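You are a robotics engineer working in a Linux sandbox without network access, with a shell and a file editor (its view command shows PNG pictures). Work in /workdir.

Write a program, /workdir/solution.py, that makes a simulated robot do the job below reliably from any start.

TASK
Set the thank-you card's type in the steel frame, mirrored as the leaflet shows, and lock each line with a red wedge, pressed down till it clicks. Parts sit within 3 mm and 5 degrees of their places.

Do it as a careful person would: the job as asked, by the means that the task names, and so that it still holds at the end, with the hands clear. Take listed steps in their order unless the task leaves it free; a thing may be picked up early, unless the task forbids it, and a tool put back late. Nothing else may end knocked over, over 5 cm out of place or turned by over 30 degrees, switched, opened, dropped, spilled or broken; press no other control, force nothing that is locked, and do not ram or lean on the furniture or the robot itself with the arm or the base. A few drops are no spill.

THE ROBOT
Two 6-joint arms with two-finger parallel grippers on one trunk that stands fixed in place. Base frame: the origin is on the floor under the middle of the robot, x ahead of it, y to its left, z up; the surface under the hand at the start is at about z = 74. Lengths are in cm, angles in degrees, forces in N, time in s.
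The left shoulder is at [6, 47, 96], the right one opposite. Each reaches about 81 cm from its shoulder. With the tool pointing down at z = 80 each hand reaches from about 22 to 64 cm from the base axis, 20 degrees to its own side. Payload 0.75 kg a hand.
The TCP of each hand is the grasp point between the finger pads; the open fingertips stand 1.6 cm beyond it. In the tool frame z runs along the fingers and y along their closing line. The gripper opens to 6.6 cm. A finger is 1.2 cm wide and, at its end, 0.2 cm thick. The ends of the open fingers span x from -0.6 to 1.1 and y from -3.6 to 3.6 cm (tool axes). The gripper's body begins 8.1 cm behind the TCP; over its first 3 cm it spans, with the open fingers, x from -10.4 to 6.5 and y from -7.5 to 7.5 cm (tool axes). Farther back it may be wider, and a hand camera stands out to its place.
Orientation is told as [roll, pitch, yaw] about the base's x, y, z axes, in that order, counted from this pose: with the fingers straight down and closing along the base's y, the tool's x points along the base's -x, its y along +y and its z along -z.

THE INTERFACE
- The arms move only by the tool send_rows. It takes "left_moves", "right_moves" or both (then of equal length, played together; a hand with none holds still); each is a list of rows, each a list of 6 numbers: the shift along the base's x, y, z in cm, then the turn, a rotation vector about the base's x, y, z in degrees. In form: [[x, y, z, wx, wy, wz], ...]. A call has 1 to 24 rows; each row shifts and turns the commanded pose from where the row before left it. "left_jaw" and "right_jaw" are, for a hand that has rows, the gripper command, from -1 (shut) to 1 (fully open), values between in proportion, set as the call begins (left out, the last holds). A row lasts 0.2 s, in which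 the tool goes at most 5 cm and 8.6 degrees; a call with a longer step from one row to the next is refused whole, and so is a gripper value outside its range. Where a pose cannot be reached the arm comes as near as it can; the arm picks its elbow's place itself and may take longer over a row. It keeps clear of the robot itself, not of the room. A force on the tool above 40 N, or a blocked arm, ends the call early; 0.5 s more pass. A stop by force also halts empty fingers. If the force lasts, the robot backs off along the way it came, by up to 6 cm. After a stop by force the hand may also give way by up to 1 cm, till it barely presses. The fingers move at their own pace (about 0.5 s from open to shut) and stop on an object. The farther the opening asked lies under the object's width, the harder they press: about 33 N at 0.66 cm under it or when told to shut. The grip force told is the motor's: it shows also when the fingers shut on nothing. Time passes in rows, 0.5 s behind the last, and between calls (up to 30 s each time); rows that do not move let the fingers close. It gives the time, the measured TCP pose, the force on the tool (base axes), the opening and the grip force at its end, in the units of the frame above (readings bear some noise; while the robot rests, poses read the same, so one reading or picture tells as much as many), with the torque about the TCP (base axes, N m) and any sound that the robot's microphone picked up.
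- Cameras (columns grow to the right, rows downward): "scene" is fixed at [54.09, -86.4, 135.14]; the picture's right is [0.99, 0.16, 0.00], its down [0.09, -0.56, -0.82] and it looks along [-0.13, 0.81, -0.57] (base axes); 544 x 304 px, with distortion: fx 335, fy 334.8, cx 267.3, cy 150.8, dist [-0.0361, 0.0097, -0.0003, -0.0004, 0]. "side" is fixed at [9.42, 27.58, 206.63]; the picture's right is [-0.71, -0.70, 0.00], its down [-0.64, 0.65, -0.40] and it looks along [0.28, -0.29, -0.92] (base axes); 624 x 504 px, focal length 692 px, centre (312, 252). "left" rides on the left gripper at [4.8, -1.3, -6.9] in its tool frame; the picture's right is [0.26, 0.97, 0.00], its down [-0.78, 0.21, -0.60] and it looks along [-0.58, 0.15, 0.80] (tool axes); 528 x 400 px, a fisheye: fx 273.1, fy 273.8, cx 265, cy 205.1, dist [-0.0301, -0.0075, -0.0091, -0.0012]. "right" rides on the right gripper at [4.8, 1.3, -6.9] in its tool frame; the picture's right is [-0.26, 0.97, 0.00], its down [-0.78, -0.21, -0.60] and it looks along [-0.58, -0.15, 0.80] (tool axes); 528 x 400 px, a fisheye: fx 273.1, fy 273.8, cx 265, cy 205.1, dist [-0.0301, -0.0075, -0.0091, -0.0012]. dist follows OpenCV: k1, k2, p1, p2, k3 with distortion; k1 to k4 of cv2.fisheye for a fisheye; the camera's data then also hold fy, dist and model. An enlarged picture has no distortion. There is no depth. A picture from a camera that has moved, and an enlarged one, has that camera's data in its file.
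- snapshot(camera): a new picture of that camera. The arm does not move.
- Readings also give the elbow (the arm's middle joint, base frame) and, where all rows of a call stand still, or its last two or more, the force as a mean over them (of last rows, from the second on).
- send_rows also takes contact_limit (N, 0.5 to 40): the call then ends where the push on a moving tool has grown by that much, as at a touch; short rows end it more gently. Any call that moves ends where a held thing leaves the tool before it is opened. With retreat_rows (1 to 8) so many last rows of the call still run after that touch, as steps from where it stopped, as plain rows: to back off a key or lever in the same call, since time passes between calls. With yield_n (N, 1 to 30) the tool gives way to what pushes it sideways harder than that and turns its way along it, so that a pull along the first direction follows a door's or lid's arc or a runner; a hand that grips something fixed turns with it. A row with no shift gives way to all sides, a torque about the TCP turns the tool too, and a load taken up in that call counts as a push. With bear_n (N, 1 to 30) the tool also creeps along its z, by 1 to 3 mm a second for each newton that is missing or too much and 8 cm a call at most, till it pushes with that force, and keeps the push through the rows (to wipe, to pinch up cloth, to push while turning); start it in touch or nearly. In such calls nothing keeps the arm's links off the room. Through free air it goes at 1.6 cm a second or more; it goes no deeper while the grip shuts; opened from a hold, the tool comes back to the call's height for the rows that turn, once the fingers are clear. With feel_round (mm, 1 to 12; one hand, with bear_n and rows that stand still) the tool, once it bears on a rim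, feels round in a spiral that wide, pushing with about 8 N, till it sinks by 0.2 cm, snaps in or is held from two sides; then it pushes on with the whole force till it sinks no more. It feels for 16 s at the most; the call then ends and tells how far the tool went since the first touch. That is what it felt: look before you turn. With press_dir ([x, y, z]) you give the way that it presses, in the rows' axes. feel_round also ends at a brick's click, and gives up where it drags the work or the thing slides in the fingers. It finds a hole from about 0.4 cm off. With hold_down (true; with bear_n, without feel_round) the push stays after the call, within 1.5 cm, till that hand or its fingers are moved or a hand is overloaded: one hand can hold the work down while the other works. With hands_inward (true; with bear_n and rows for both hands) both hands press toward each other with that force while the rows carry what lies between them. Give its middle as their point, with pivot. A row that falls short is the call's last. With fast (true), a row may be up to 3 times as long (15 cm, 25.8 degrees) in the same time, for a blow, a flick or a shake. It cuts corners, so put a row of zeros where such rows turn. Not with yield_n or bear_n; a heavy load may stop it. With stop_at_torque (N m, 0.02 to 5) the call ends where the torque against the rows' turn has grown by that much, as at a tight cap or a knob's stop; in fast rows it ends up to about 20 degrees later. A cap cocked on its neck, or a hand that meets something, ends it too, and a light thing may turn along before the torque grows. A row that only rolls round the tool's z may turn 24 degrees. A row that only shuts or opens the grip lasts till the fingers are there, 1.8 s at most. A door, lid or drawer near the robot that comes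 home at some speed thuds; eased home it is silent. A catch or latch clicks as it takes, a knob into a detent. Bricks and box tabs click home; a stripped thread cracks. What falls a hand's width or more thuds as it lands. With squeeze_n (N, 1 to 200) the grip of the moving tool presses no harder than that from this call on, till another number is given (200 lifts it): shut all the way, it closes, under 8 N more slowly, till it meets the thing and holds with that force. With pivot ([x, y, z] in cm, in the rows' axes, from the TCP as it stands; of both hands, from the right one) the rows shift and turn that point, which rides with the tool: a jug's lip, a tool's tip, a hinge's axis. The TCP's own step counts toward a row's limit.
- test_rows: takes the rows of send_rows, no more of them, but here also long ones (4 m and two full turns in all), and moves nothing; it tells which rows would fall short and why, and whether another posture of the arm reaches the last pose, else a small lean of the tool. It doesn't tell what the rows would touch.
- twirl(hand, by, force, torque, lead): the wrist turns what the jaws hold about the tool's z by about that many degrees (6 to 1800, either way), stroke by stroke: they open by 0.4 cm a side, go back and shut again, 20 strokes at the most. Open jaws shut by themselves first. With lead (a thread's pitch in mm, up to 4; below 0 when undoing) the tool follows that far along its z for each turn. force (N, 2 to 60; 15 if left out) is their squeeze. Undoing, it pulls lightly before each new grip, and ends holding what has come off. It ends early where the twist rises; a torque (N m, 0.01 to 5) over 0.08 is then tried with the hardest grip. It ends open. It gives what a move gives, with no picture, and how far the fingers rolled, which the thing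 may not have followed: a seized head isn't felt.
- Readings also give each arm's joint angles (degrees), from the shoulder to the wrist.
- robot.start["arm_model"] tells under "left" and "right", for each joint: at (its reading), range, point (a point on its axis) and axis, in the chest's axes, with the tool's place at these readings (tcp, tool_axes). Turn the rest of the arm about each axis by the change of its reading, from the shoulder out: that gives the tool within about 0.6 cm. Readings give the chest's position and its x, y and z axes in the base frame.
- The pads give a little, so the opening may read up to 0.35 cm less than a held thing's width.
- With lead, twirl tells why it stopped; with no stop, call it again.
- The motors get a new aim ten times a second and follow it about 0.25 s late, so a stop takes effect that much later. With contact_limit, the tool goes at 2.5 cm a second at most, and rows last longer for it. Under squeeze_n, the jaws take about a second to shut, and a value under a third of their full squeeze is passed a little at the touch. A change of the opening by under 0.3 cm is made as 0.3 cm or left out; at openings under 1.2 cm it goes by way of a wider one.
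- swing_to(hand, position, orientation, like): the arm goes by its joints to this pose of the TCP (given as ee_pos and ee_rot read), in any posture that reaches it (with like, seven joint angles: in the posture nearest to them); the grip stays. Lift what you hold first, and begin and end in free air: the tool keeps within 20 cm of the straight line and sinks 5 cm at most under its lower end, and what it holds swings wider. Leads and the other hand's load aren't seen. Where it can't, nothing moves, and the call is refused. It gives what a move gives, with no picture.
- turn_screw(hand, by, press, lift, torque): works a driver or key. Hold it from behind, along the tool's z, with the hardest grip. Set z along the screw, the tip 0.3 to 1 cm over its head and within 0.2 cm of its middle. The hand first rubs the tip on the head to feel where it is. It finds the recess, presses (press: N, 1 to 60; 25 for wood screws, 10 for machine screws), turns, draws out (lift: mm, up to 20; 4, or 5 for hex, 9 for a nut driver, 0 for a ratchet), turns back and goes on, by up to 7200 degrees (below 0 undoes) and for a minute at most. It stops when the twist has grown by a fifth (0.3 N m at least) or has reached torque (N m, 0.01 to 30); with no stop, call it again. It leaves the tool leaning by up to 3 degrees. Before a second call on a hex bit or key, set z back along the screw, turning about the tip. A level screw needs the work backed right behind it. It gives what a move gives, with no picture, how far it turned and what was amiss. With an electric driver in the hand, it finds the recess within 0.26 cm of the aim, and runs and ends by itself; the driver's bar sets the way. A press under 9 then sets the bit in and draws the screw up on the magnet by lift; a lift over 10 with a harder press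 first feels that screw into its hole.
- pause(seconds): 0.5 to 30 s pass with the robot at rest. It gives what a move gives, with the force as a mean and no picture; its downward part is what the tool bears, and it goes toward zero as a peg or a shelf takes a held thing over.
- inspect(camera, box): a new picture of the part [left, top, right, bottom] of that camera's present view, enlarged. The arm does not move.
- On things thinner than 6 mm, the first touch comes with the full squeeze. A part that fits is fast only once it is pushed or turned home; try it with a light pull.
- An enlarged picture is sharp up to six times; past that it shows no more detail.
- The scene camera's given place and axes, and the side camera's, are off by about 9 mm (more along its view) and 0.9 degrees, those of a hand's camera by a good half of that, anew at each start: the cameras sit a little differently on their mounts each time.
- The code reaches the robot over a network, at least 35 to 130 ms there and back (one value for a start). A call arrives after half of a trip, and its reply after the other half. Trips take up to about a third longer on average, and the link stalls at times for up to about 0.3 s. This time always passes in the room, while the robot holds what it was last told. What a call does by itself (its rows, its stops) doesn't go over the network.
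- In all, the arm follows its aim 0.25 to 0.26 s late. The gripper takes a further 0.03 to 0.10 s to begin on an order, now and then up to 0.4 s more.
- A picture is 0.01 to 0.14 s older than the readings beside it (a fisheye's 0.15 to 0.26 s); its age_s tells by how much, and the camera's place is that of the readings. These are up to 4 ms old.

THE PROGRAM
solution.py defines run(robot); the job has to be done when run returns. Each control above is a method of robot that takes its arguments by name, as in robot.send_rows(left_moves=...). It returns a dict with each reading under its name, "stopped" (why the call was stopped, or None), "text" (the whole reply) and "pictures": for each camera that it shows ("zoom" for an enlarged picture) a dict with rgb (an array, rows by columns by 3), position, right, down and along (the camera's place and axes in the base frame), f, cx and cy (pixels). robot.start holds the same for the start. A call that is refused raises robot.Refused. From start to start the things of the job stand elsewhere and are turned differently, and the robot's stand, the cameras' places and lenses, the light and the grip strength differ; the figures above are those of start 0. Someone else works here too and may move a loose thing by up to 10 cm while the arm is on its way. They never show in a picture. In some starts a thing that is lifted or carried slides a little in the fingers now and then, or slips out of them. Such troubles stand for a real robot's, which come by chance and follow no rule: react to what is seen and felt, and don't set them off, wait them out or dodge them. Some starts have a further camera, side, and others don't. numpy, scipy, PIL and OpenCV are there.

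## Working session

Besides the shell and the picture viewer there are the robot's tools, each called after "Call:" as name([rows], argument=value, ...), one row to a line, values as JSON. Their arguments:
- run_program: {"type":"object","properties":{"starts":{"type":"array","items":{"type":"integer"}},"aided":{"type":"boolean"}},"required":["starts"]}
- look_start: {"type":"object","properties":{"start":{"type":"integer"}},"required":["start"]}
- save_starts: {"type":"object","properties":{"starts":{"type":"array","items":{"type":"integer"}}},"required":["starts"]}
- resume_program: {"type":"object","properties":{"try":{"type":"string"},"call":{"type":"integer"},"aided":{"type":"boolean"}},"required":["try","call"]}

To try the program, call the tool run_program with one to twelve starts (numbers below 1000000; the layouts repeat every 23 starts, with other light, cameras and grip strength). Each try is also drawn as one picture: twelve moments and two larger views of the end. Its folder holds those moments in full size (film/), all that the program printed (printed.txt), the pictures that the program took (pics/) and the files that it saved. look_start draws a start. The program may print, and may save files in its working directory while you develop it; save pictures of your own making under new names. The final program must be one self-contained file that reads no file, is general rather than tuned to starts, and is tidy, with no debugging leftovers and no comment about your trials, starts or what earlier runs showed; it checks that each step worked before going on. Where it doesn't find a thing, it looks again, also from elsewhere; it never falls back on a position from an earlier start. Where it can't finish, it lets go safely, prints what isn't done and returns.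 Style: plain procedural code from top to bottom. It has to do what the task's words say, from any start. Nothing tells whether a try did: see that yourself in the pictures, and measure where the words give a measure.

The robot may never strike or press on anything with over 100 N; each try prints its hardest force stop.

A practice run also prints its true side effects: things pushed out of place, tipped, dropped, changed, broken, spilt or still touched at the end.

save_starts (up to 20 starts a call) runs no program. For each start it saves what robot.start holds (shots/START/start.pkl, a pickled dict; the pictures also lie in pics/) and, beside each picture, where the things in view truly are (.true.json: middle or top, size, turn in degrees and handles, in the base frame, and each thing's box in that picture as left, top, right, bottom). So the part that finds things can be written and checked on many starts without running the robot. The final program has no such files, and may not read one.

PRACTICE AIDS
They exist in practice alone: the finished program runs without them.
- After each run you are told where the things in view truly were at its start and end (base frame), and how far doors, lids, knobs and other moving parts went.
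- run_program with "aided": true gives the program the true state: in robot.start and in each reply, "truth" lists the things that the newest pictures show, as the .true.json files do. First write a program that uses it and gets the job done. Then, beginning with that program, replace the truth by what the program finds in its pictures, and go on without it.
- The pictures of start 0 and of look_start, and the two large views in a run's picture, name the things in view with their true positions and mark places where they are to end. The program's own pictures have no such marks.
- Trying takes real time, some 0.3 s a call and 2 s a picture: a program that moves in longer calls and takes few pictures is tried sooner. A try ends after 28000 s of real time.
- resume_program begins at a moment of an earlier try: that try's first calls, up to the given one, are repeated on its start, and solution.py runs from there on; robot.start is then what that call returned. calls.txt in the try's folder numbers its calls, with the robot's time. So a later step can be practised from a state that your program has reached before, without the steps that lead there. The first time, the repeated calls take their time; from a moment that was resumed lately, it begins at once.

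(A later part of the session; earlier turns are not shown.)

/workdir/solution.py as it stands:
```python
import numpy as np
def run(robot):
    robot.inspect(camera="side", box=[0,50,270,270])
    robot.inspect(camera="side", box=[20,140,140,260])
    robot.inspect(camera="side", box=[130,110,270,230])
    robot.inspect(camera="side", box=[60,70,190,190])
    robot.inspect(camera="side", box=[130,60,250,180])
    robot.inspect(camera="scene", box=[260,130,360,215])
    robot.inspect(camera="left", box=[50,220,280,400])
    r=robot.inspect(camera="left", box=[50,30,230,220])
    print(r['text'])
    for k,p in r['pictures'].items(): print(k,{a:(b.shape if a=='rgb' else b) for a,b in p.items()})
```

View /workdir/dev/scenes0.png

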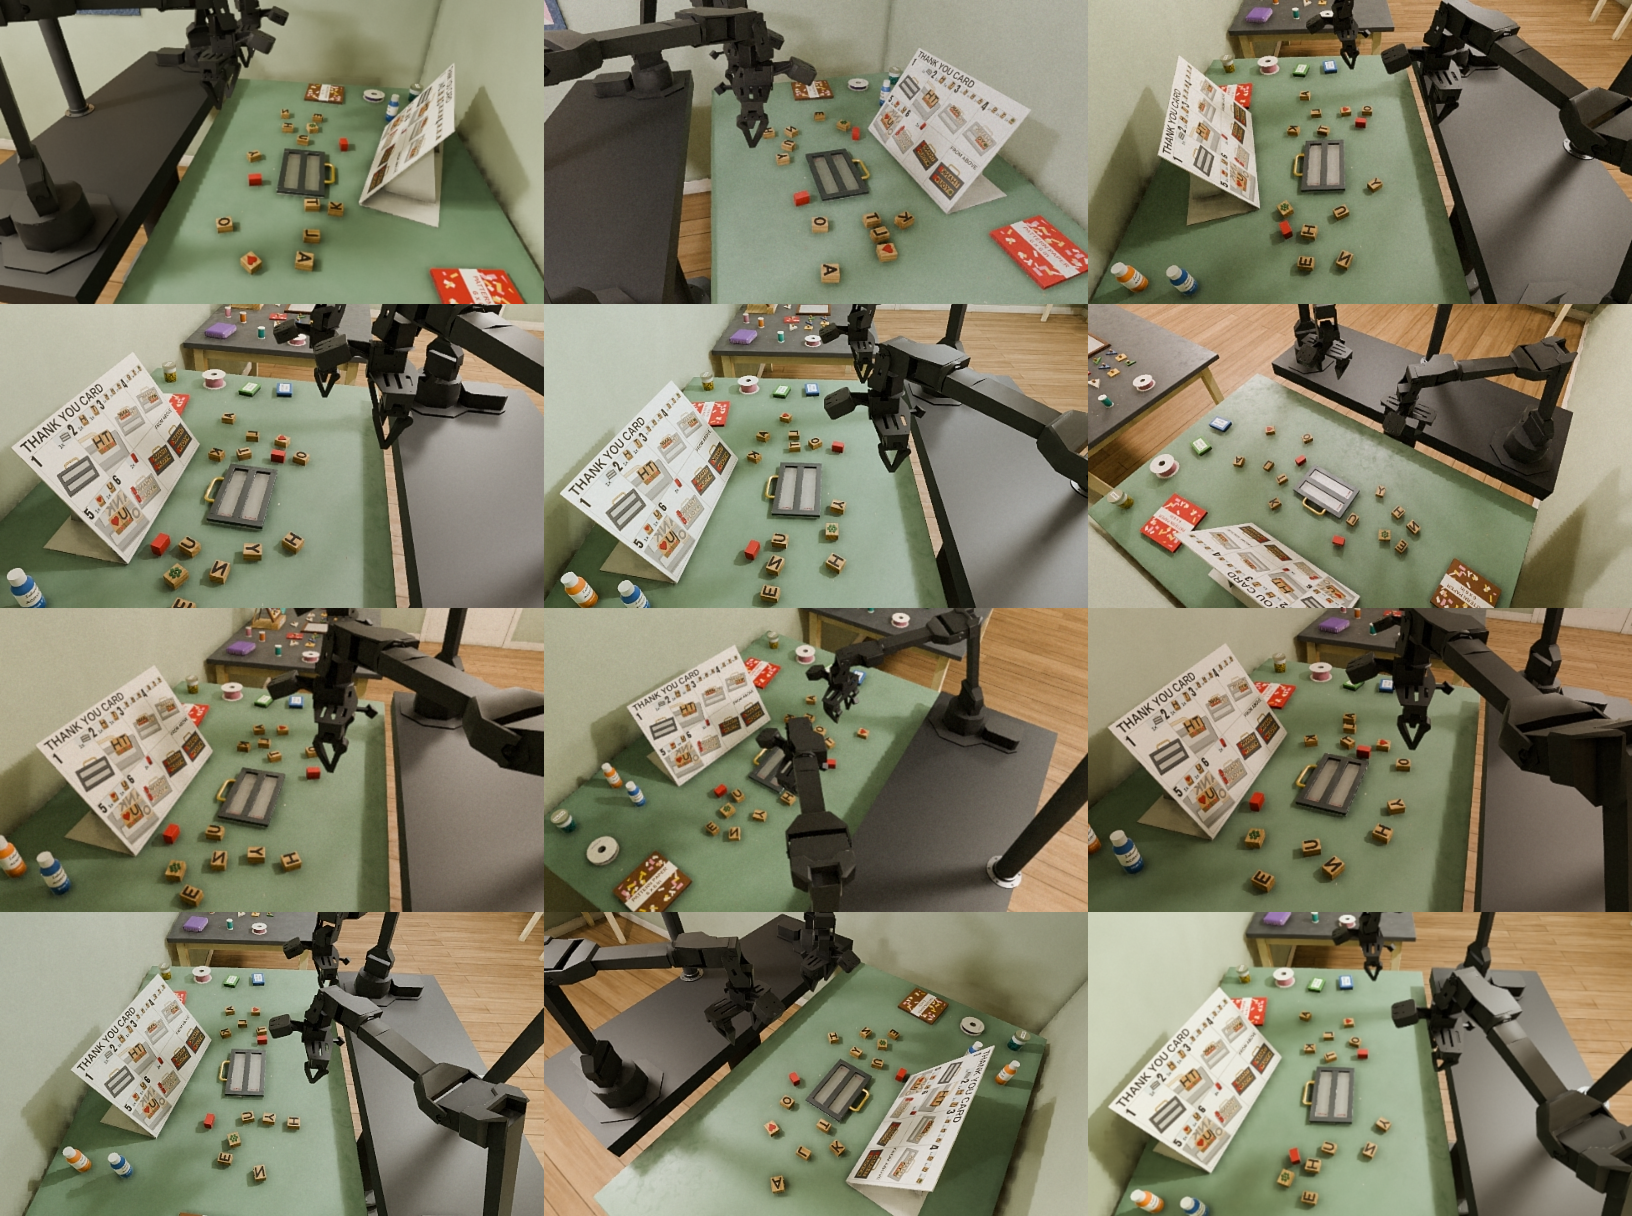

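View /workdir/dev/scenes1.png

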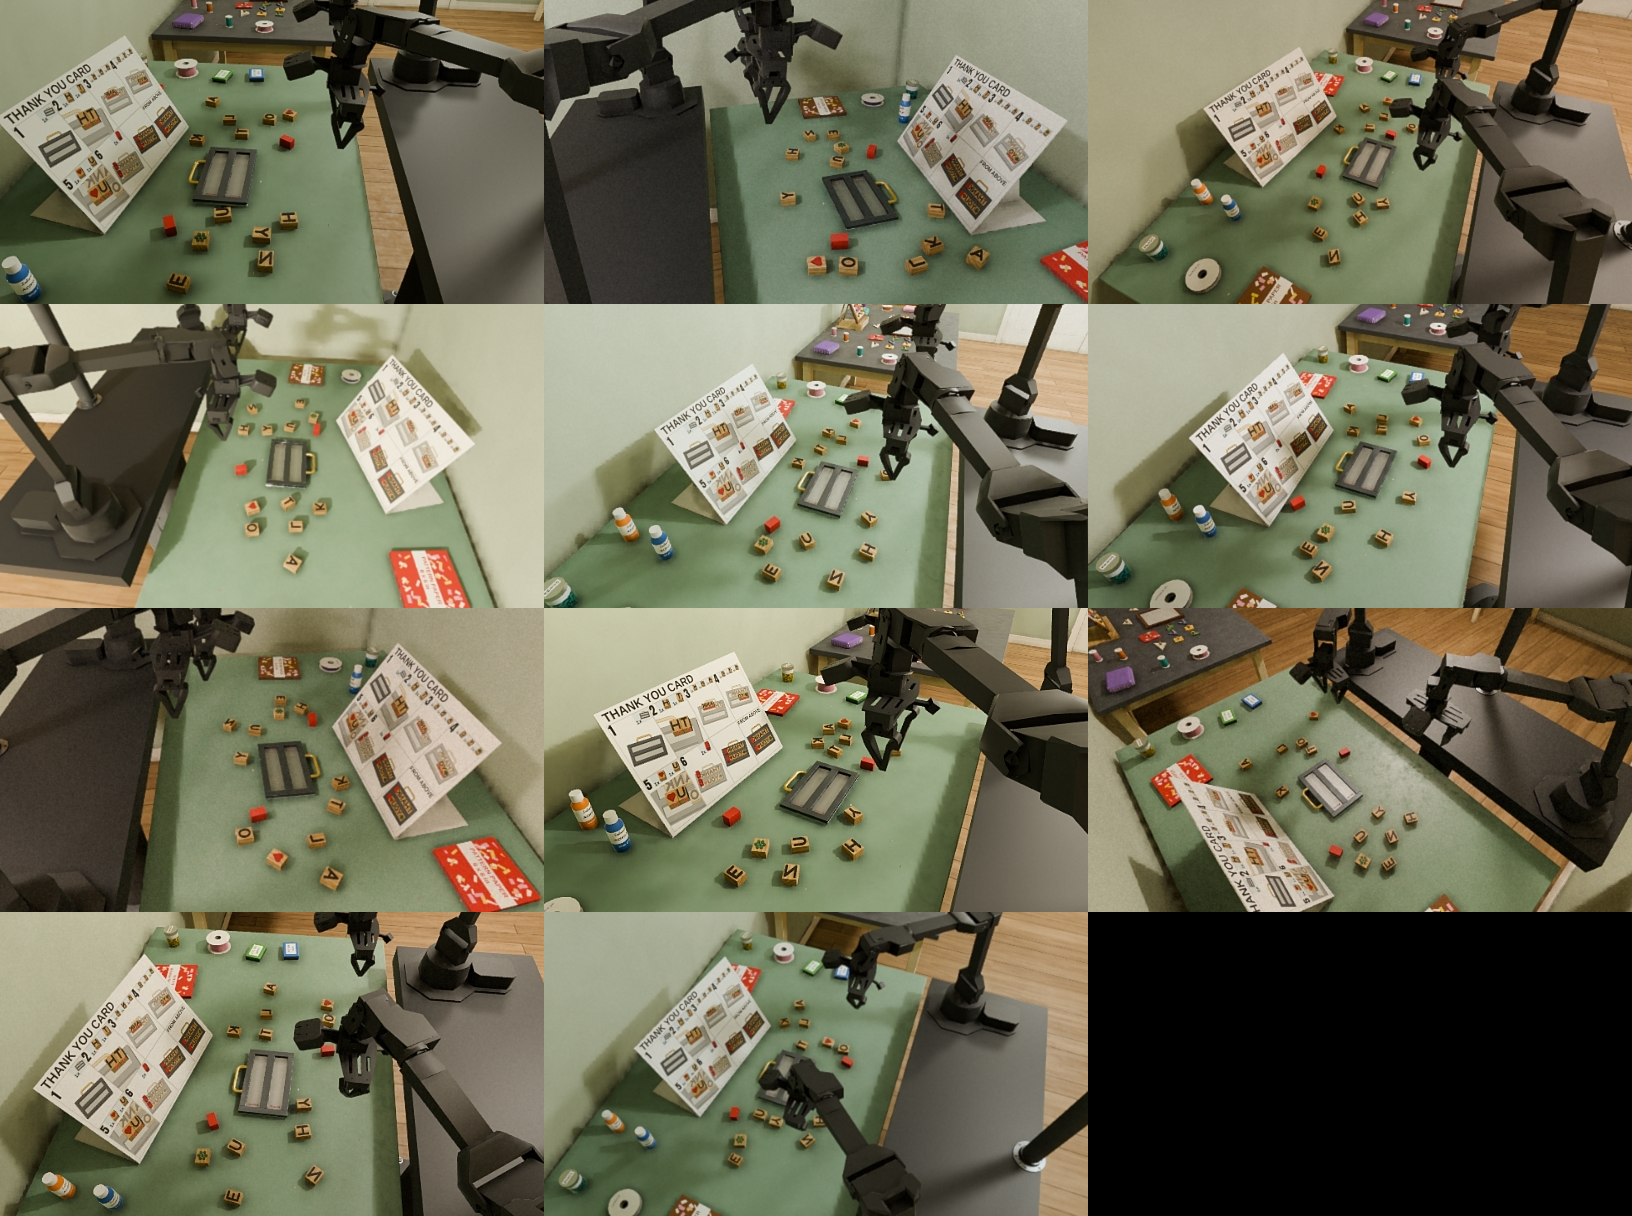

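```bash
cd /workdir; cat > dev/base.py <<'E'
import numpy as np, time, pickle, json
from scipy.spatial.transform import Rotation as Rot
R0=np.diag([-1.,1,-1])
def rot_of(r,h): return Rot.from_euler('xyz',r[h+'_ee_rot'],degrees=True).as_matrix()@R0
def pos_of(r,h): return np.array(r[h+'_ee_pos'],float)
def rv(v): return Rot.from_rotvec(np.radians(v)).as_matrix()
def rvof(R): return np.degrees(Rot.from_matrix(R).as_rotvec())
class S: pass
def init(robot):
    S.r=robot.start; S.robot=robot
    S.cmd={h:(pos_of(S.r,h),rot_of(S.r,h)) for h in ('left','right')}
def show(h,tag=''):
    r=S.r;p,R=S.cmd[h]
    print(tag,'t',r['time'],'pos',r[h+'_ee_pos'],'err',np.round(pos_of(r,h)-p,2),np.round(rvof(rot_of(r,h)@R.T),1),'F',r[h+'_contact_force'],'w',r[h+'_gripper_width'],r[h+'_gripper_force'],'q',r[h+'_joint angles'],r['stopped'],list(r.get('pictures',{})))
def go(h,p,R=None,step=3.,astep=7.,hold=0,**kw):
    p0,R0_=S.cmd[h]; p=np.array(p,float)
    if R is None: R=R0_
    w=rvof(R@R0_.T); n=int(max(1,np.ceil(np.linalg.norm(p-p0)/step),np.ceil(np.linalg.norm(w)/astep)))
    rows=[[*map(float,(p-p0)/n),*map(float,w/n)]]*n+[[0.]*6]*hold
    while rows:
        t=time.time()
        S.r=S.robot.send_rows(**{h+'_moves':rows[:24]},**kw); rows=rows[24:]
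    S.cmd[h]=(p,R)
    show(h,'go %.1fs'%(time.time()-t))
    return S.r
def tool(yaw,pitch=0,roll=0):
    return rv([0,0,yaw])@rv([roll,0,0])@rv([0,-pitch,0])@R0
E
cat dev/base.py > solution.py; cat >> solution.py <<'E'
def run(robot):
    init(robot)
    go('left',[33,25,100],tool(0))
    print(S.r['text']); print({k:v for k,v in S.r.items() if k not in('text','pictures')})
    go('right',[44,-14,88],tool(0,10))
    t=time.time();r=robot.snapshot(camera='right');print(time.time()-t, r['text'])
    t=time.time();r=robot.inspect(camera='right',box=[130,40,400,300]);print(time.time()-t,r['text'])
    go('right',[44,-14,88],hold=2)
    for i in range(4): go('right',S.cmd['right'][0]+[0.2,0,0])
    for i in range(4): go('right',S.cmd['right'][0]+[-0.2,0,0])
    for i in range(4): go('right',S.cmd['right'][0]+[0,0,0.2])
    for i in range(4): go('right',S.cmd['right'][0]+[0,0,-0.2])
    go('right',[56,-7,82],tool(20,30))
    r=robot.snapshot(camera='right')
    r=robot.inspect(camera='right',box=[130,40,400,300])
    go('right',[46,-14,88],tool(0,0))
    go('right',[41,-17,82],tool(15,0))
    r=robot.snapshot(camera='right')
    r=robot.inspect(camera='right',box=[170,80,360,270])
    go('right',[41,-17,82],tool(105,0))
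    r=robot.snapshot(camera='right')
    r=robot.inspect(camera='right',box=[170,80,360,270])
    print(robot.test_rows(right_moves=[[20,20,0,0,0,0]])['text'])
    print(robot.inspect(camera='scene',box=[200,40,420,260])['text'])
E
```

```text
(no output)
```

Call:
run_program(starts=[0], aided=true)

```text
start 0: the program ran to its end; ended at 26 s after 33 calls; force stops 0; side effects: none; picture: runs/005_start0/film.png
truly, at the start (base frame, cm): letter t block middle [56.2, -23.8, 75.2], turned -81.0 degrees; letter h block middle [46.5, 13.0, 75.2], turned 88.0 degrees; letter a block middle [55.3, -41.0, 75.2], turned -93.0 degrees; letter n block middle [44.5, 22.9, 75.2], turned 6.0 degrees; letter k block middle [62.1, -24.4, 75.2], turned -93.0 degrees; flower block middle [54.9, 14.1, 75.2], turned -161.0 degrees; letter y block middle [37.9, -5.0, 75.2], turned 125.0 degrees; letter o block middle [35.9, -33.5, 75.2], turned -69.0 degrees; letter u block middle [52.1, 6.1, 75.2], turned -94.0 degrees; heart block middle [44.2, -43.1, 75.2], turned -130.0 degrees; locking wedge middle [40.3, -16.5, 75.4], turned -75.0 degrees; locking wedge middle [65.1, 4.8, 75.4], turned 8.0 degrees; printing frame middle [54.5, -10.0, 74.8], turned -90.0 degrees; letter l block middle [56.5, -34.0, 75.2], turned -85.0 degrees; letter e block middle [56.5, 21.5, 75.2], turned 82.0 degrees
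truly, at the end (base frame, cm): letter t block middle [56.2, -23.8, 75.2], turned -81.0 degrees; letter h block middle [46.5, 13.0, 75.2], turned 88.0 degrees; letter a block middle [55.3, -41.0, 75.2], turned -93.0 degrees; letter n block middle [44.5, 22.9, 75.2], turned 6.0 degrees; letter k block middle [62.1, -24.4, 75.2], turned -93.0 degrees; flower block middle [54.9, 14.1, 75.2], turned -161.0 degrees; letter y block middle [37.9, -5.0, 75.2], turned 125.0 degrees; letter o block middle [35.9, -33.5, 75.2], turned -69.0 degrees; letter u block middle [52.1, 6.1, 75.2], turned -94.0 degrees; heart block middle [44.2, -43.1, 75.2], turned -130.0 degrees; locking wedge middle [40.3, -16.5, 75.4], turned -75.0 degrees; locking wedge middle [65.1, 4.8, 75.4], turned 8.0 degrees; printing frame middle [54.5, -10.0, 74.8], turned -90.0 degrees; letter l block middle [56.5, -34.0, 75.2], turned -85.0 degrees; letter e block middle [56.5, 21.5, 75.2], turned 82.0 degrees; paper pad middle [59.0, 44.0, 74.6], turned -95.0 degrees
10.6 pos [44.26, -14.22, 87.66] err [ 0.06 -0.22 -0.34] [-0.4  0.3  0.1] F [5.7, 4.9, 2.0] w 6.6 0.0 q [43.3, 30.3, 0.0, 82.4, -7.9, 60.7, 46.5] None []
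go 0.7s t 11.3 pos [44.12, -14.33, 87.39] err [ 0.12 -0.33 -0.61] [-0.4  0.4  0. ] F [6.5, 5.5, 0.0] w 6.6 0.1 q [43.3, 30.3, 0.0, 83.0, -7.9, 60.3, 46.7] None []
go 0.4s t 12.1 pos [44.09, -14.32, 87.29] err [ 0.09 -0.32 -0.91] [-0.4  0.3  0. ] F [7.8, 6.6, -1.3] w 6.6 0.0 q [43.4, 30.3, 0.0, 83.2, -7.9, 60.0, 46.8] None []
go 0.4s t 12.8 pos [44.0, -14.37, 87.29] err [ 0.   -0.37 -1.11] [-0.6  0.6 -0. ] F [6.0, 5.2, -2.2] w 6.6 0.0 q [43.4, 30.2, 0.0, 83.2, -7.9, 60.3, 46.8] None []
go 0.4s t 13.6 pos [43.89, -14.48, 87.29] err [-0.11 -0.48 -1.31] [-0.8  0.8 -0. ] F [4.7, 3.6, -4.6] w 6.6 0.1 q [43.4, 30.2, 0.0, 83.2, -7.9, 60.7, 46.8] None []
go 0.4s t 14.3 pos [43.83, -14.55, 87.35] err [-0.17 -0.55 -1.45] [-1.1  1.  -0.1] F [2.1, 2.3, -4.3] w 6.6 0.0 q [43.4, 30.2, 0.0, 83.2, -7.9, 61.1, 46.8] None []
go 0.4s t 15.1 pos [43.84, -14.53, 87.4] err [-0.16 -0.53 -1.2 ] [-1.   0.9 -0.1] F [6.6, 4.5, -3.0] w 6.6 0.0 q [43.4, 30.1, 0.0, 83.2, -7.9, 61.1, 46.8] None []
go 0.4s t 15.8 pos [43.93, -14.44, 87.39] err [-0.07 -0.44 -1.01] [-0.7  0.7 -0. ] F [7.7, 6.4, -1.1] w 6.6 0.1 q [43.4, 30.1, 0.0, 83.2, -7.9, 60.6, 46.8] None []
go 0.6s t 16.6 pos [43.99, -14.36, 87.42] err [-0.01 -0.36 -0.78] [-0.5  0.5  0. ] F [7.2, 7.2, -0.6] w 6.6 0.0 q [43.4, 30.1, 0.0, 83.2, -7.9, 60.4, 46.8] None []
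go 0.4s t 17.4 pos [44.02, -14.31, 87.43] err [ 0.02 -0.31 -0.57] [-0.4  0.4  0. ] F [4.2, 3.7, 0.1] w 6.6 0.1 q [43.4, 30.1, 0.0, 83.2, -7.9, 60.2, 46.8] None []
go 0.8s t 19.1 pos [55.17, -7.26, 81.35] err [-0.83 -0.26 -0.65] [-0.   1.1  0.2] F [-10.9, -8.5, 1.6] w 6.6 0.1 q [42.1, 49.5, 0.0, 64.4, -15.9, 40.0, 31.8] None []
go 0.8s t 21.0 pos [45.82, -13.97, 86.67] err [-0.18  0.03 -1.33] [-0.6  0.3  0.9] F [11.1, 9.5, -1.9] w 6.6 0.0 q [39.8, 38.6, 0.0, 69.1, -0.2, 73.0, 38.9] None []
go 0.8s t 22.1 pos [40.9, -17.56, 81.21] err [-0.1  -0.56 -0.79] [-0.6  1.  -0.9] F [8.7, 8.2, -4.8] w 6.6 0.1 q [40.1, 32.7, 0.0, 91.4, 0.3, 57.0, 25.7] None []
go 1.4s t 25.4 pos [40.48, -17.42, 81.62] err [-0.52 -0.42 -0.38] [-0.1  2.1 -0.8] F [-5.0, -3.8, -1.5] w 6.6 0.1 q [40.1, 32.3, 0.0, 91.4, 1.5, 58.1, -65.0] None []
right hand would fall short: row 1 (row 1: joint 2 at its end (1 is at the shoulder); short by 14.5 cm and 0.0 degrees; no clear posture reaches the last pose from here)
1.38 times; it has an f, cx and cy of its own
```

```bash
cd /workdir; head -c 3500 runs/005_start0/printed.txt; ls runs/005_start0/pics; grep -n "^[0-9]\.[0-9]* " runs/005_start0/printed.txt | cut -c1-200
```

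```text
go 1.2s t 2.0 pos [32.82, 24.76, 100.64] err [-0.18 -0.24  0.64] [-0.4  0.3  0.1] F [5.0, -6.0, 1.5] w 6.6 0.0 q [39.4, -1.2, 0.0, 101.7, 0.5, 79.5, 39.4] None []
time: 2.0
left_ee_pos: [32.82, 24.76, 100.64]
left_ee_rot: [-0.4, 0.3, 0.1]
left_contact_force: [5.0, -6.0, 1.5]
left_wrist_torque: [-0.01, 0.11, 0.13]
left_gripper_width: 6.6
left_gripper_force: 0.0
left_joint angles: [39.4, -1.2, 0.0, 101.7, 0.5, 79.5, 39.4]
left_elbow: [10.09, 43.59, 126.1]
right_ee_pos: [34.96, -22.84, 103.31]
right_ee_rot: [-0.6, 0.9, 0.1]
right_contact_force: [-1.1, -1.1, -0.2]
right_wrist_torque: [0.06, -0.02, -0.01]
right_gripper_width: 6.6
right_gripper_force: 0.1
right_joint angles: [39.8, 4.3, 0.0, 89.9, 0.1, 86.9, 39.7]
right_elbow: [12.3, -41.8, 125.51]
left joints allow a turn about the tool's z of: [210.0, -130.0]
chest position: [0.01, 0.01, 96.01]
chest axes: [[1.0, 0.0, 0.0], [0.0, 1.0, 0.0], [0.0, 0.0, 1.0]]
{'stopped': None, 'time': 2.0, 'left_ee_pos': [32.82, 24.76, 100.64], 'left_ee_rot': [-0.4, 0.3, 0.1], 'left_contact_force': [5.0, -6.0, 1.5], 'left_wrist_torque': [-0.01, 0.11, 0.13], 'left_gripper_width': 6.6, 'left_gripper_force': 0.0, 'left_joint angles': [39.4, -1.2, 0.0, 101.7, 0.5, 79.5, 39.4], 'left_elbow': [10.09, 43.59, 126.1], 'right_ee_pos': [34.96, -22.84, 103.31], 'right_ee_rot': [-0.6, 0.9, 0.1], 'right_contact_force': [-1.1, -1.1, -0.2], 'right_wrist_torque': [0.06, -0.02, -0.01], 'right_gripper_width': 6.6, 'right_gripper_force': 0.1, 'right_joint angles': [39.8, 4.3, 0.0, 89.9, 0.1, 86.9, 39.7], 'right_elbow': [12.3, -41.8, 125.51], "left joints allow a turn about the tool's z of": [210.0, -130.0], 'chest position': [0.01, 0.01, 96.01], 'chest axes': [[1.0, 0.0, 0.0], [0.0, 1.0, 0.0], [0.0, 0.0, 1.0]], 'truth': [{'name': 'letter t block', 'centre':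 [56.2, -23.8, 75.2], 'size': [2.6, 3.6, 2.3], 'yaw': -81.0, 'tilt': 0, 'foot_top_z': [74.0, 76.3]}, {'name': 'letter h block', 'centre': [46.5, 13.0, 75.2], 'size': [3.0, 3.6, 2.3], 'yaw': 88.0, 'tilt': 0, 'foot_top_z': [74.0, 76.3]}, {'name': 'letter a block', 'centre': [55.3, -41.0, 75.2], 'size': [3.1, 3.6, 2.3], 'yaw': -93.0, 'tilt': 0, 'foot_top_z': [74.0, 76.3]}, {'name': 'letter n block', 'centre': [44.5, 22.9, 75.2], 'size': [2.9, 3.6, 2.3], 'yaw': 6.0, 'tilt': 0, 'foot_top_z': [74.0, 76.3]}, {'name': 'letter k block', 'centre': [62.1, -24.4, 75.2], 'size': [2.8, 3.6, 2.3], 'yaw': -93.0, 'tilt': 0, 'foot_top_z': [74.0, 76.3]}, {'name': 'flower block', 'centre': [54.9, 14.1, 75.2], 'size': [3.0, 3.6, 2.3], 'yaw': -161.0, 'tilt': 0, 'foot_top_z': [74.0, 76.3]}, {'name': 'letter y block', 'centre': [37.9, -5.0, 75.2], 'size': [2.8, 3.6, 2.3], 'yaw': 125.0, 'tilt': 0, 'foot_top_z': [74.0, 76.3]}, {'name': 'letter o block', 'centre': [35.9, -33.5, 75.2], 'size': [3.0, 3.6, 2.3], 'yaw': -69.0, 'tilt': 0, 'foot_top_z': [74.0, 76.3]}, {'name': 'letter u block', 'centre': [52.1, 6.1, 75.2], 'size': [2.7, 3.6, 2.3], 'yaw': -94.0, 'tilt': 0, 'foot_top_z': [74.0, 76.3]}, {'name': 'heart block', 'centre': [44.2, -43.1, 75.2], 'size': [3.0, 3.6, 2.3], 'yaw': -130.0, 'tilt': 0, 'foot_top_z': [74.0, 76.3]}, {'name': 'locking wedge', 'centre': [40.3, -16.5, 75.4], 'size': [2.2, 3.6, 2.8], 'yaw': -75.0, 'tilt': 0, 'foot_top_z': [74.0, 76.8]}, {'name': 'locking wedge', 'centre': [65.1, 4.8, 75.4], 'size': [2.2, 3.6, 2.8], 'yaw': 8.0, 'tilt': 0, 'foot_top_z': [74.0, 76.8]}, {'name': 'letter e block', 'centre': [56.5, 21.5, 75.2], 'size': [2.5, 3.6, 2.3], 'yaw': 82.0, 'tilt': 0, 'foot_top000_left.json
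000_left.png
000_right.json
000_right.png
000_scene.json
000_scene.png
000_side.json
000_side.png
003_right.json
003_right.png
004_zoom.json
004_zoom.png
026_right.json
026_right.png
027_zoom.json
027_zoom.png
031_right.json
031_right.png
032_zoom.json
032_zoom.png
034_right.json
034_right.png
035_zoom.json
035_zoom.png
037_zoom.json
037_zoom.png
24:1.226128101348877 taken
25:0.7835896015167236 1.48 times; it has an f, cx and cy of its own
48:1.38 times; it has an f, cx and cy of its own
```

```bash
cd /workdir; cat > dev/mont.py <<'E'
import sys,cv2,numpy as np
def mont(files,out,cols=3,h=None):
    ims=[cv2.imread(f) if isinstance(f,str) else f for f in files]
    if h: ims=[cv2.resize(i,(int(i.shape[1]*h/i.shape[0]),h),interpolation=cv2.INTER_AREA if h<i.shape[0] else cv2.INTER_CUBIC) for i in ims]
    H=max(i.shape[0] for i in ims);W=max(i.shape[1] for i in ims)
    cols=min(cols,len(ims))
    rows=(len(ims)+cols-1)//cols
    o=np.zeros((H*rows,W*cols,3),np.uint8)
    for k,i in enumerate(ims):
        y,x=k//cols*H,k%cols*W
        o[y:y+i.shape[0],x:x+i.shape[1]]=i
        if isinstance(files[k],str): cv2.putText(o,files[k].split('/')[-1][:-4],(x+3,y+14),0,.45,(0,255,255),1)
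    cv2.imwrite(out,o)
if __name__=='__main__':
    mont(sys.argv[3:],'/workdir/dev/m.png',int(sys.argv[1]),int(sys.argv[2]))
E
cd runs/005_start0/pics; python3 /workdir/dev/mont.py 3 0 003_right.png 026_right.png 034_right.png 027_zoom.png 032_zoom.png 035_zoom.png
```

```text
(no output)
```

View /workdir/dev/m.png

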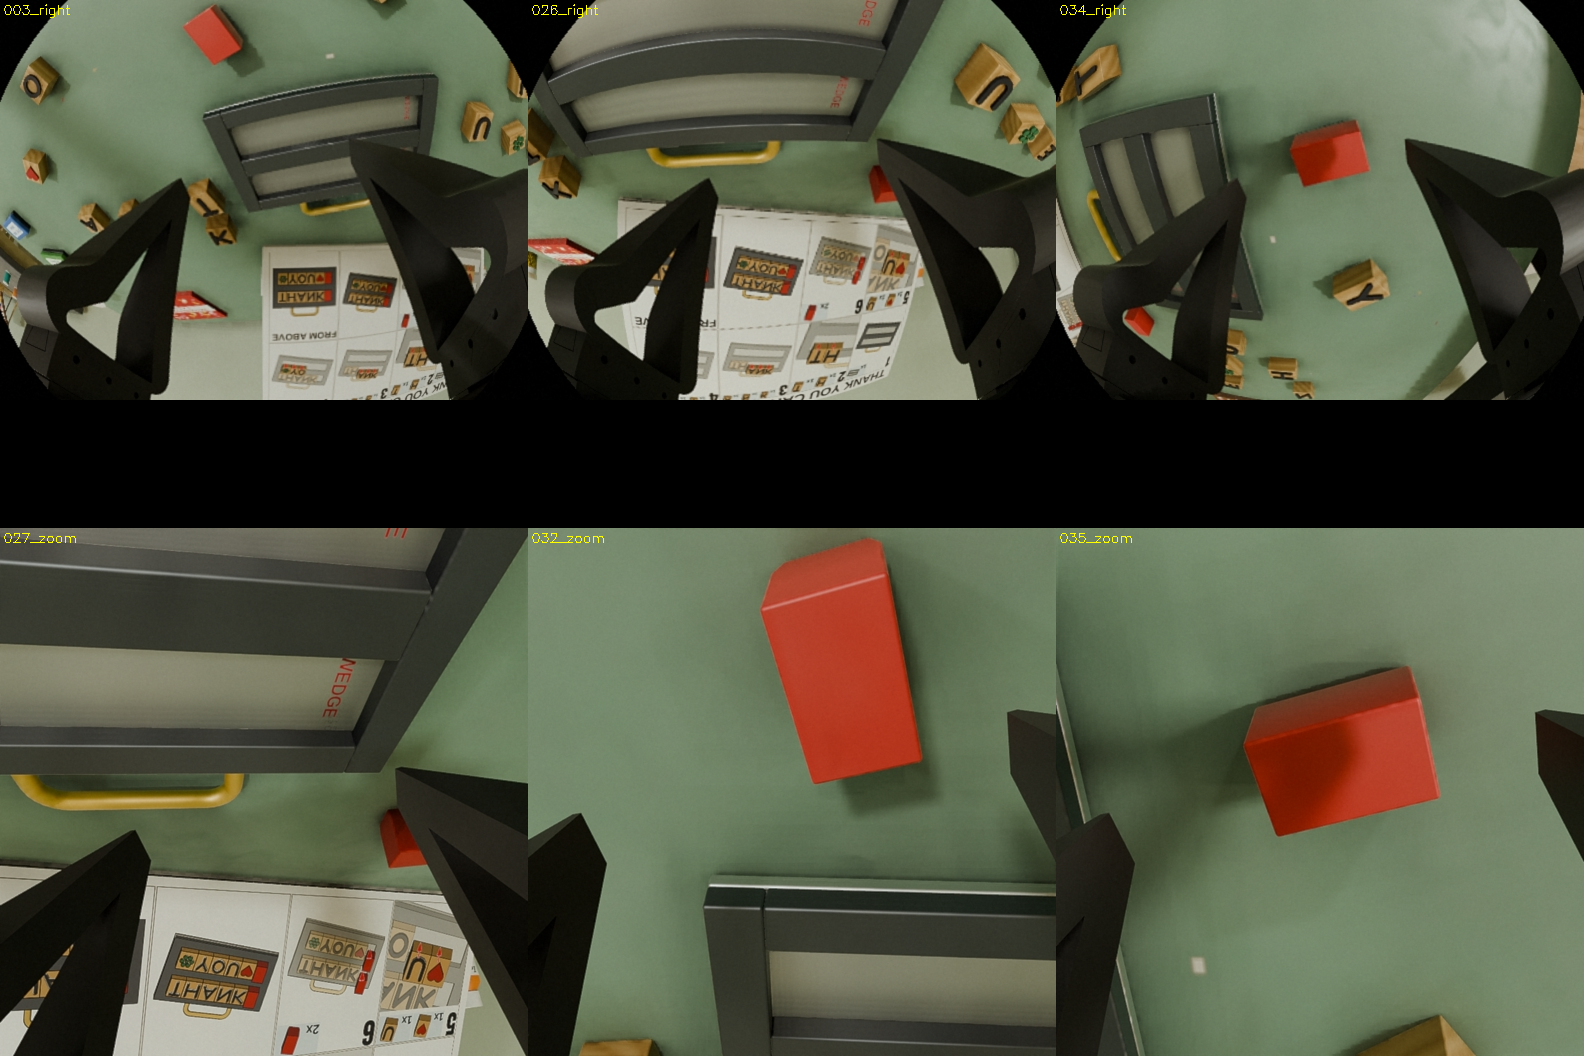

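```bash
cd /workdir; cat dev/base.py > solution.py; cat >> solution.py <<'E'
def tr(name):
    return [(t['centre'],t['yaw'],t['tilt']) for t in S.r['truth'] if name in t['name']]
def run(robot):
    init(robot)
    go('left',[33,25,100],tool(0))
    go('right',[49,-10,92],tool(0,0))
    r=robot.snapshot(camera='right')
    r=robot.inspect(camera='right',box=[130,0,400,230])
    r=robot.inspect(camera='scene',box=[240,165,275,195])
    go('right',[49,-13,86],tool(60,0))
    r=robot.snapshot(camera='right')
    r=robot.inspect(camera='right',box=[130,0,400,230])
    go('right',[40,-24,80],tool(100,40))
    r=robot.snapshot(camera='right')
    r=robot.inspect(camera='right',box=[130,0,400,230])
    go('right',[40,-24,86],tool(0,0))
    go('right',[35,-17.5,80],tool(15,35))
    r=robot.snapshot(camera='right')
    r=robot.inspect(camera='right',box=[130,0,400,230])
    go('right',[35,-17.5,86],tool(15,0))
    go('right',[50.3,-12,82],tool(0,0),right_jaw=-1)
    r=robot.snapshot(camera='right')
    r=robot.inspect(camera='right',box=[130,50,400,280])
    for z in (80,79,78,77.5,77,76.5,76,75.5): go('right',[50.3,-12,z])
    r=robot.snapshot(camera='right')
    r=robot.inspect(camera='scene',box=[260,130,360,215])
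    for x in np.arange(49.5,44,-0.7):
        go('right',[x,-12,76.5]); S.r=robot.snapshot(camera='scene') if x<45 else S.r; print(tr('frame'))
    go('right',[45,-12,84])
E
```

```text
(no output)
```

Call:
run_program(starts=[0], aided=true)

```text
start 0: the program ran to its end; ended at 32 s after 39 calls; force stops 0; side effects: none; picture: runs/006_start0/film.png
truly, at the start (base frame, cm): letter t block middle [56.2, -23.8, 75.2], turned -81.0 degrees; letter h block middle [46.5, 13.0, 75.2], turned 88.0 degrees; letter a block middle [55.3, -41.0, 75.2], turned -93.0 degrees; letter n block middle [44.5, 22.9, 75.2], turned 6.0 degrees; letter k block middle [62.1, -24.4, 75.2], turned -93.0 degrees; flower block middle [54.9, 14.1, 75.2], turned -161.0 degrees; letter y block middle [37.9, -5.0, 75.2], turned 125.0 degrees; letter o block middle [35.9, -33.5, 75.2], turned -69.0 degrees; letter u block middle [52.1, 6.1, 75.2], turned -94.0 degrees; heart block middle [44.2, -43.1, 75.2], turned -130.0 degrees; locking wedge middle [40.3, -16.5, 75.4], turned -75.0 degrees; locking wedge middle [65.1, 4.8, 75.4], turned 8.0 degrees; printing frame middle [54.5, -10.0, 74.8], turned -90.0 degrees; letter l block middle [56.5, -34.0, 75.2], turned -85.0 degrees; letter e block middle [56.5, 21.5, 75.2], turned 82.0 degrees
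truly, at the end (base frame, cm): letter t block middle [56.2, -23.8, 75.2], turned -81.0 degrees; letter h block middle [46.5, 13.0, 75.2], turned 88.0 degrees; letter a block middle [55.3, -41.0, 75.2], turned -93.0 degrees; letter n block middle [44.5, 22.9, 75.2], turned 6.0 degrees; letter k block middle [62.1, -24.4, 75.2], turned -93.0 degrees; flower block middle [54.9, 14.1, 75.2], turned -161.0 degrees; letter y block middle [37.9, -5.0, 75.2], turned 125.0 degrees; letter o block middle [35.9, -33.5, 75.2], turned -69.0 degrees; letter u block middle [52.1, 6.1, 75.2], turned -94.0 degrees; heart block middle [44.2, -43.1, 75.2], turned -130.0 degrees; locking wedge middle [40.3, -16.5, 75.4], turned -75.0 degrees; locking wedge middle [65.1, 4.8, 75.4], turned 8.0 degrees; printing frame middle [51.9, -10.9, 74.8], turned -92.0 degrees; letter l block middle [56.5, -34.0, 75.2], turned -85.0 degrees; letter e block middle [56.5, 21.5, 75.2], turned 82.0 degrees; leaflet middle [83.4, -3.4, 87.3], turned -107.0 degrees
.3, 2.7] w 0.0 25.5 q [38.7, 55.6, 0.0, 54.7, -0.2, 69.3, 38.1] None []
go 0.4s t 22.4 pos [50.09, -11.82, 77.14] err [-0.21  0.18  0.14] [ 0.1 -0.5  0.6] F [1.9, 1.4, 2.9] w 0.0 26.0 q [38.6, 56.1, 0.0, 54.8, -0.2, 68.7, 38.1] None []
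go 0.4s t 23.1 pos [50.08, -11.94, 76.62] err [-0.22  0.06  0.12] [ 0.2 -0.4  0.4] F [1.8, 1.6, 2.3] w 0.0 25.8 q [38.5, 56.5, 0.0, 55.1, 0.0, 68.1, 38.1] None []
go 0.4s t 23.9 pos [50.05, -11.98, 76.41] err [-0.25  0.02  0.41] [ 0.1 -0.2  0.4] F [-3.9, -1.7, 7.5] w 0.0 26.0 q [38.5, 56.7, 0.0, 55.1, 0.0, 68.0, 38.1] None []
go 0.6s t 24.7 pos [50.08, -11.96, 76.4] err [-0.22  0.04  0.9 ] [ 0.2 -0.3  0.4] F [-2.2, -0.5, 12.5] w 0.0 26.0 q [38.5, 56.7, 0.0, 55.1, 0.0, 67.9, 38.1] None []
go 0.5s t 25.5 pos [49.87, -12.15, 76.41] err [ 0.37 -0.15 -0.09] [ 0.5 -0.7  0.1] F [14.6, 11.2, 2.1] w 0.0 25.8 q [38.5, 55.5, 0.0, 57.4, -0.1, 66.2, 38.3] None []
[([54.5, -10.0, 74.8], -90.0, 0)]
go 0.5s t 26.3 pos [49.39, -12.49, 76.42] err [ 0.59 -0.49 -0.08] [ 0.3 -0.7 -0.2] F [12.6, 8.1, 2.5] w 0.0 25.8 q [38.6, 54.2, 0.0, 60.1, -0.2, 65.0, 38.7] None []
[([54.5, -10.0, 74.8], -90.0, 0)]
go 0.5s t 27.1 pos [49.28, -12.59, 76.44] err [ 1.18 -0.59 -0.06] [ 0.8 -1.4 -0.7] F [19.5, 12.4, -2.2] w 0.0 25.4 q [38.6, 53.3, 0.0, 61.9, -0.3, 63.3, 39.3] None []
[([54.5, -10.0, 74.8], -90.0, 0)]
go 0.4s t 27.8 pos [48.96, -12.83, 76.46] err [ 1.56 -0.83 -0.04] [ 0.9 -1.8 -1. ] F [23.3, 12.9, -2.1] w 0.0 26.1 q [38.6, 52.1, 0.0, 64.2, -0.5, 61.8, 39.8] None []
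[([54.2, -10.1, 74.8], -90.0, 0)]
go 0.5s t 28.6 pos [48.49, -13.08, 76.54] err [ 1.79 -1.08  0.04] [ 0.8 -1.8 -1.2] F [21.2, 11.4, -1.0] w 0.0 25.0 q [38.8, 51.0, 0.0, 66.3, -0.6, 60.8, 40.2] None []
[([53.8, -10.3, 74.8], -90.0, 0)]
go 0.5s t 29.3 pos [48.05, -13.29, 76.55] err [ 2.05 -1.29  0.05] [ 0.8 -2.  -1.4] F [23.5, 12.4, -2.0] w 0.0 26.0 q [38.9, 49.9, 0.0, 68.5, -0.7, 59.6, 40.6] None []
[([53.4, -10.5, 74.8], -90.0, 0)]
go 0.6s t 30.1 pos [47.4, -13.46, 76.59] err [ 2.1  -1.46  0.09] [ 0.8 -2.1 -1.5] F [22.6, 10.6, -2.7] w 0.0 25.7 q [39.3, 48.7, 0.0, 70.8, -0.9, 58.4, 41.2] None []
[([52.8, -10.7, 74.8], -91.0, 0)]
go 0.5s t 30.9 pos [46.97, -13.57, 76.62] err [ 2.37 -1.57  0.12] [ 0.7 -2.1 -1.8] F [22.1, 10.7, -1.8] w 0.0 25.6 q [39.5, 47.9, 0.0, 72.2, -1.0, 57.9, 41.8] None []
[([52.4, -10.8, 74.8], -92.0, 0)]
go 0.6s t 32.1 pos [44.44, -12.48, 82.36] err [-0.56 -0.48 -1.64] [-1.3  1.2  0.1] F [-0.5, -0.6, -4.3] w 0.0 25.7 q [42.0, 42.6, 0.0, 70.5, -0.1, 68.8, 41.9] None []
```

```bash
cd /workdir/runs/006_start0/pics; ls | grep png | tr '\n' ' '; python3 /workdir/dev/mont.py 3 0 $(ls *zoom.png | head -6)
```

```text
000_left.png 000_right.png 000_scene.png 000_side.png 003_right.png 004_zoom.png 005_zoom.png 008_right.png 009_zoom.png 011_right.png 012_zoom.png 016_right.png 017_zoom.png 021_right.png 022_zoom.png 032_right.png 033_zoom.png 043_scene.png 
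```

View /workdir/dev/m.png

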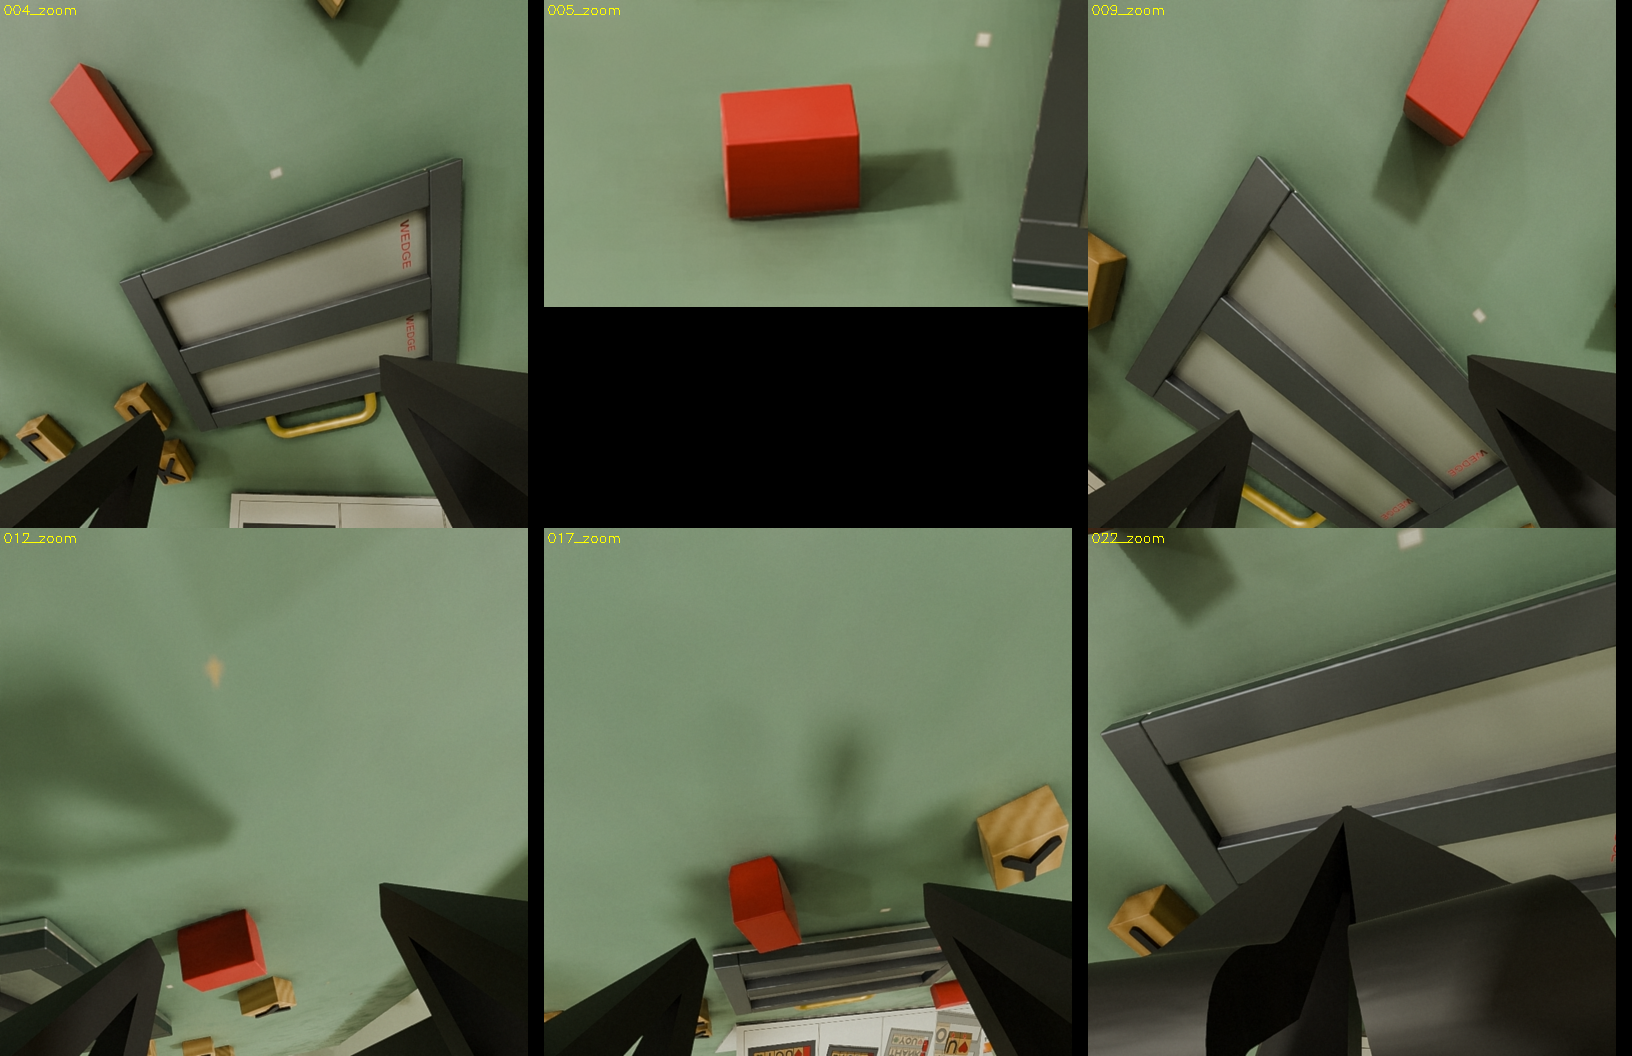

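```bash
cd /workdir; cat > dev/geo.py <<'E'
import numpy as np, json, cv2
from scipy.optimize import least_squares
from scipy.spatial.transform import Rotation as Rot
def load(f):
    d=json.load(open(f+'.json')); d['rgb']=cv2.imread(f+'.png')[...,::-1].copy(); return d
def camT(d): return np.array([d['right'],d['down'],d['along']]).T, np.array(d['position'])
E
cat > dev/fitframe.py <<'E'
import sys; sys.path.insert(0,'dev')
from geo import *
from scipy.ndimage import map_coordinates,gaussian_filter
D='runs/006_start0/pics/'
ds=[load(D+n) for n in('004_zoom','009_zoom','022_zoom')]+[load('runs/005_start0/pics/'+n) for n in ('004_zoom','027_zoom')]
def proj(d,x,P):
    R,p=camT(d); R=Rot.from_rotvec(x[:3]).as_matrix()@R; p=p+x[3:6]
    c=(P-p)@R; return np.c_[d['f']*c[:,0]/c[:,2]+d['cx'],d['f']*c[:,1]/c[:,2]+d['cy']]
def model(g):
    x0=46.7;a,s,m,e=g[:4]; xs=x0+np.cumsum([0,a,s,m,s,a]);z=75.6
    return xs,[-20,-20+e,-e,0]
def pts(g):
    xs,ys=model(g)
    return np.array([[xs[i],ys[j],75.6] for i,j in [(0,0),(0,3),(5,0),(1,1),(1,2),(2,1),(2,2),(3,1),(3,2),(4,1)]])
uv=np.array([(121,282),(462,159),(208,429),(158,297),(429,205),(181,349),(430,277),(191,371),(431,310),(213,413)],float)
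r=least_squares(lambda x:(proj(ds[0],x,pts(x[6:]))-uv).ravel(),[0]*6+[1.6,3.7,2,1.6])
print(np.degrees(r.x[:3]),r.x[3:],r.fun.std())
g=r.x[6:]
def edges(g):
    xs,ys=model(g);E=[];z=75.6
    for i in (0,5): E.append(([xs[i],ys[0],z],[xs[i],ys[3],z]))
    for j in (0,3): E.append(([xs[0],ys[j],z],[xs[5],ys[j],z]))
    for i in (1,2,3,4): E.append(([xs[i],ys[1],z],[xs[i],ys[2],z]))
    for j in (1,2):
        for i in (1,3): E.append(([xs[i],ys[j],z],[xs[i+1],ys[j],z]))
    return np.array(E)
im=cv2.resize(ds[0]['rgb'][130:460,100:480],None,fx=3,fy=3,interpolation=cv2.INTER_CUBIC)
for e in edges(g):
    for dz,c in((0,(255,0,0)),(-1.2,(0,255,255))):
        P=e[0]+np.linspace(0,1,30)[:,None]*(e[1]-e[0])+[0,0,dz]
        for u in (proj(ds[0],r.x,P)-[100,130]+.5)*3-.5: cv2.circle(im,tuple(np.round(u).astype(int)),1,c,-1)
cv2.imwrite('dev/m.png',im[...,::-1])
E
python3 dev/fitframe.py; cat runs/006_start0/pics/004_zoom.json
```

```text
[-5.24480479 -5.15308606 -3.17364874] [-1.55028367  1.89991942  0.25823351  1.55404643  3.85991978  2.00033708
  1.52717423] 1.3278589226179451
{"position": [44.31, -9.28, 98.67], "right": [0.2544, 0.9671, -0.0073], "down": [0.7813, -0.201, 0.591], "along": [0.5701, -0.156, -0.8067], "f": 354.8, "cx": 263.8, "cy": 446.0, "age_s": 0.195}
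```

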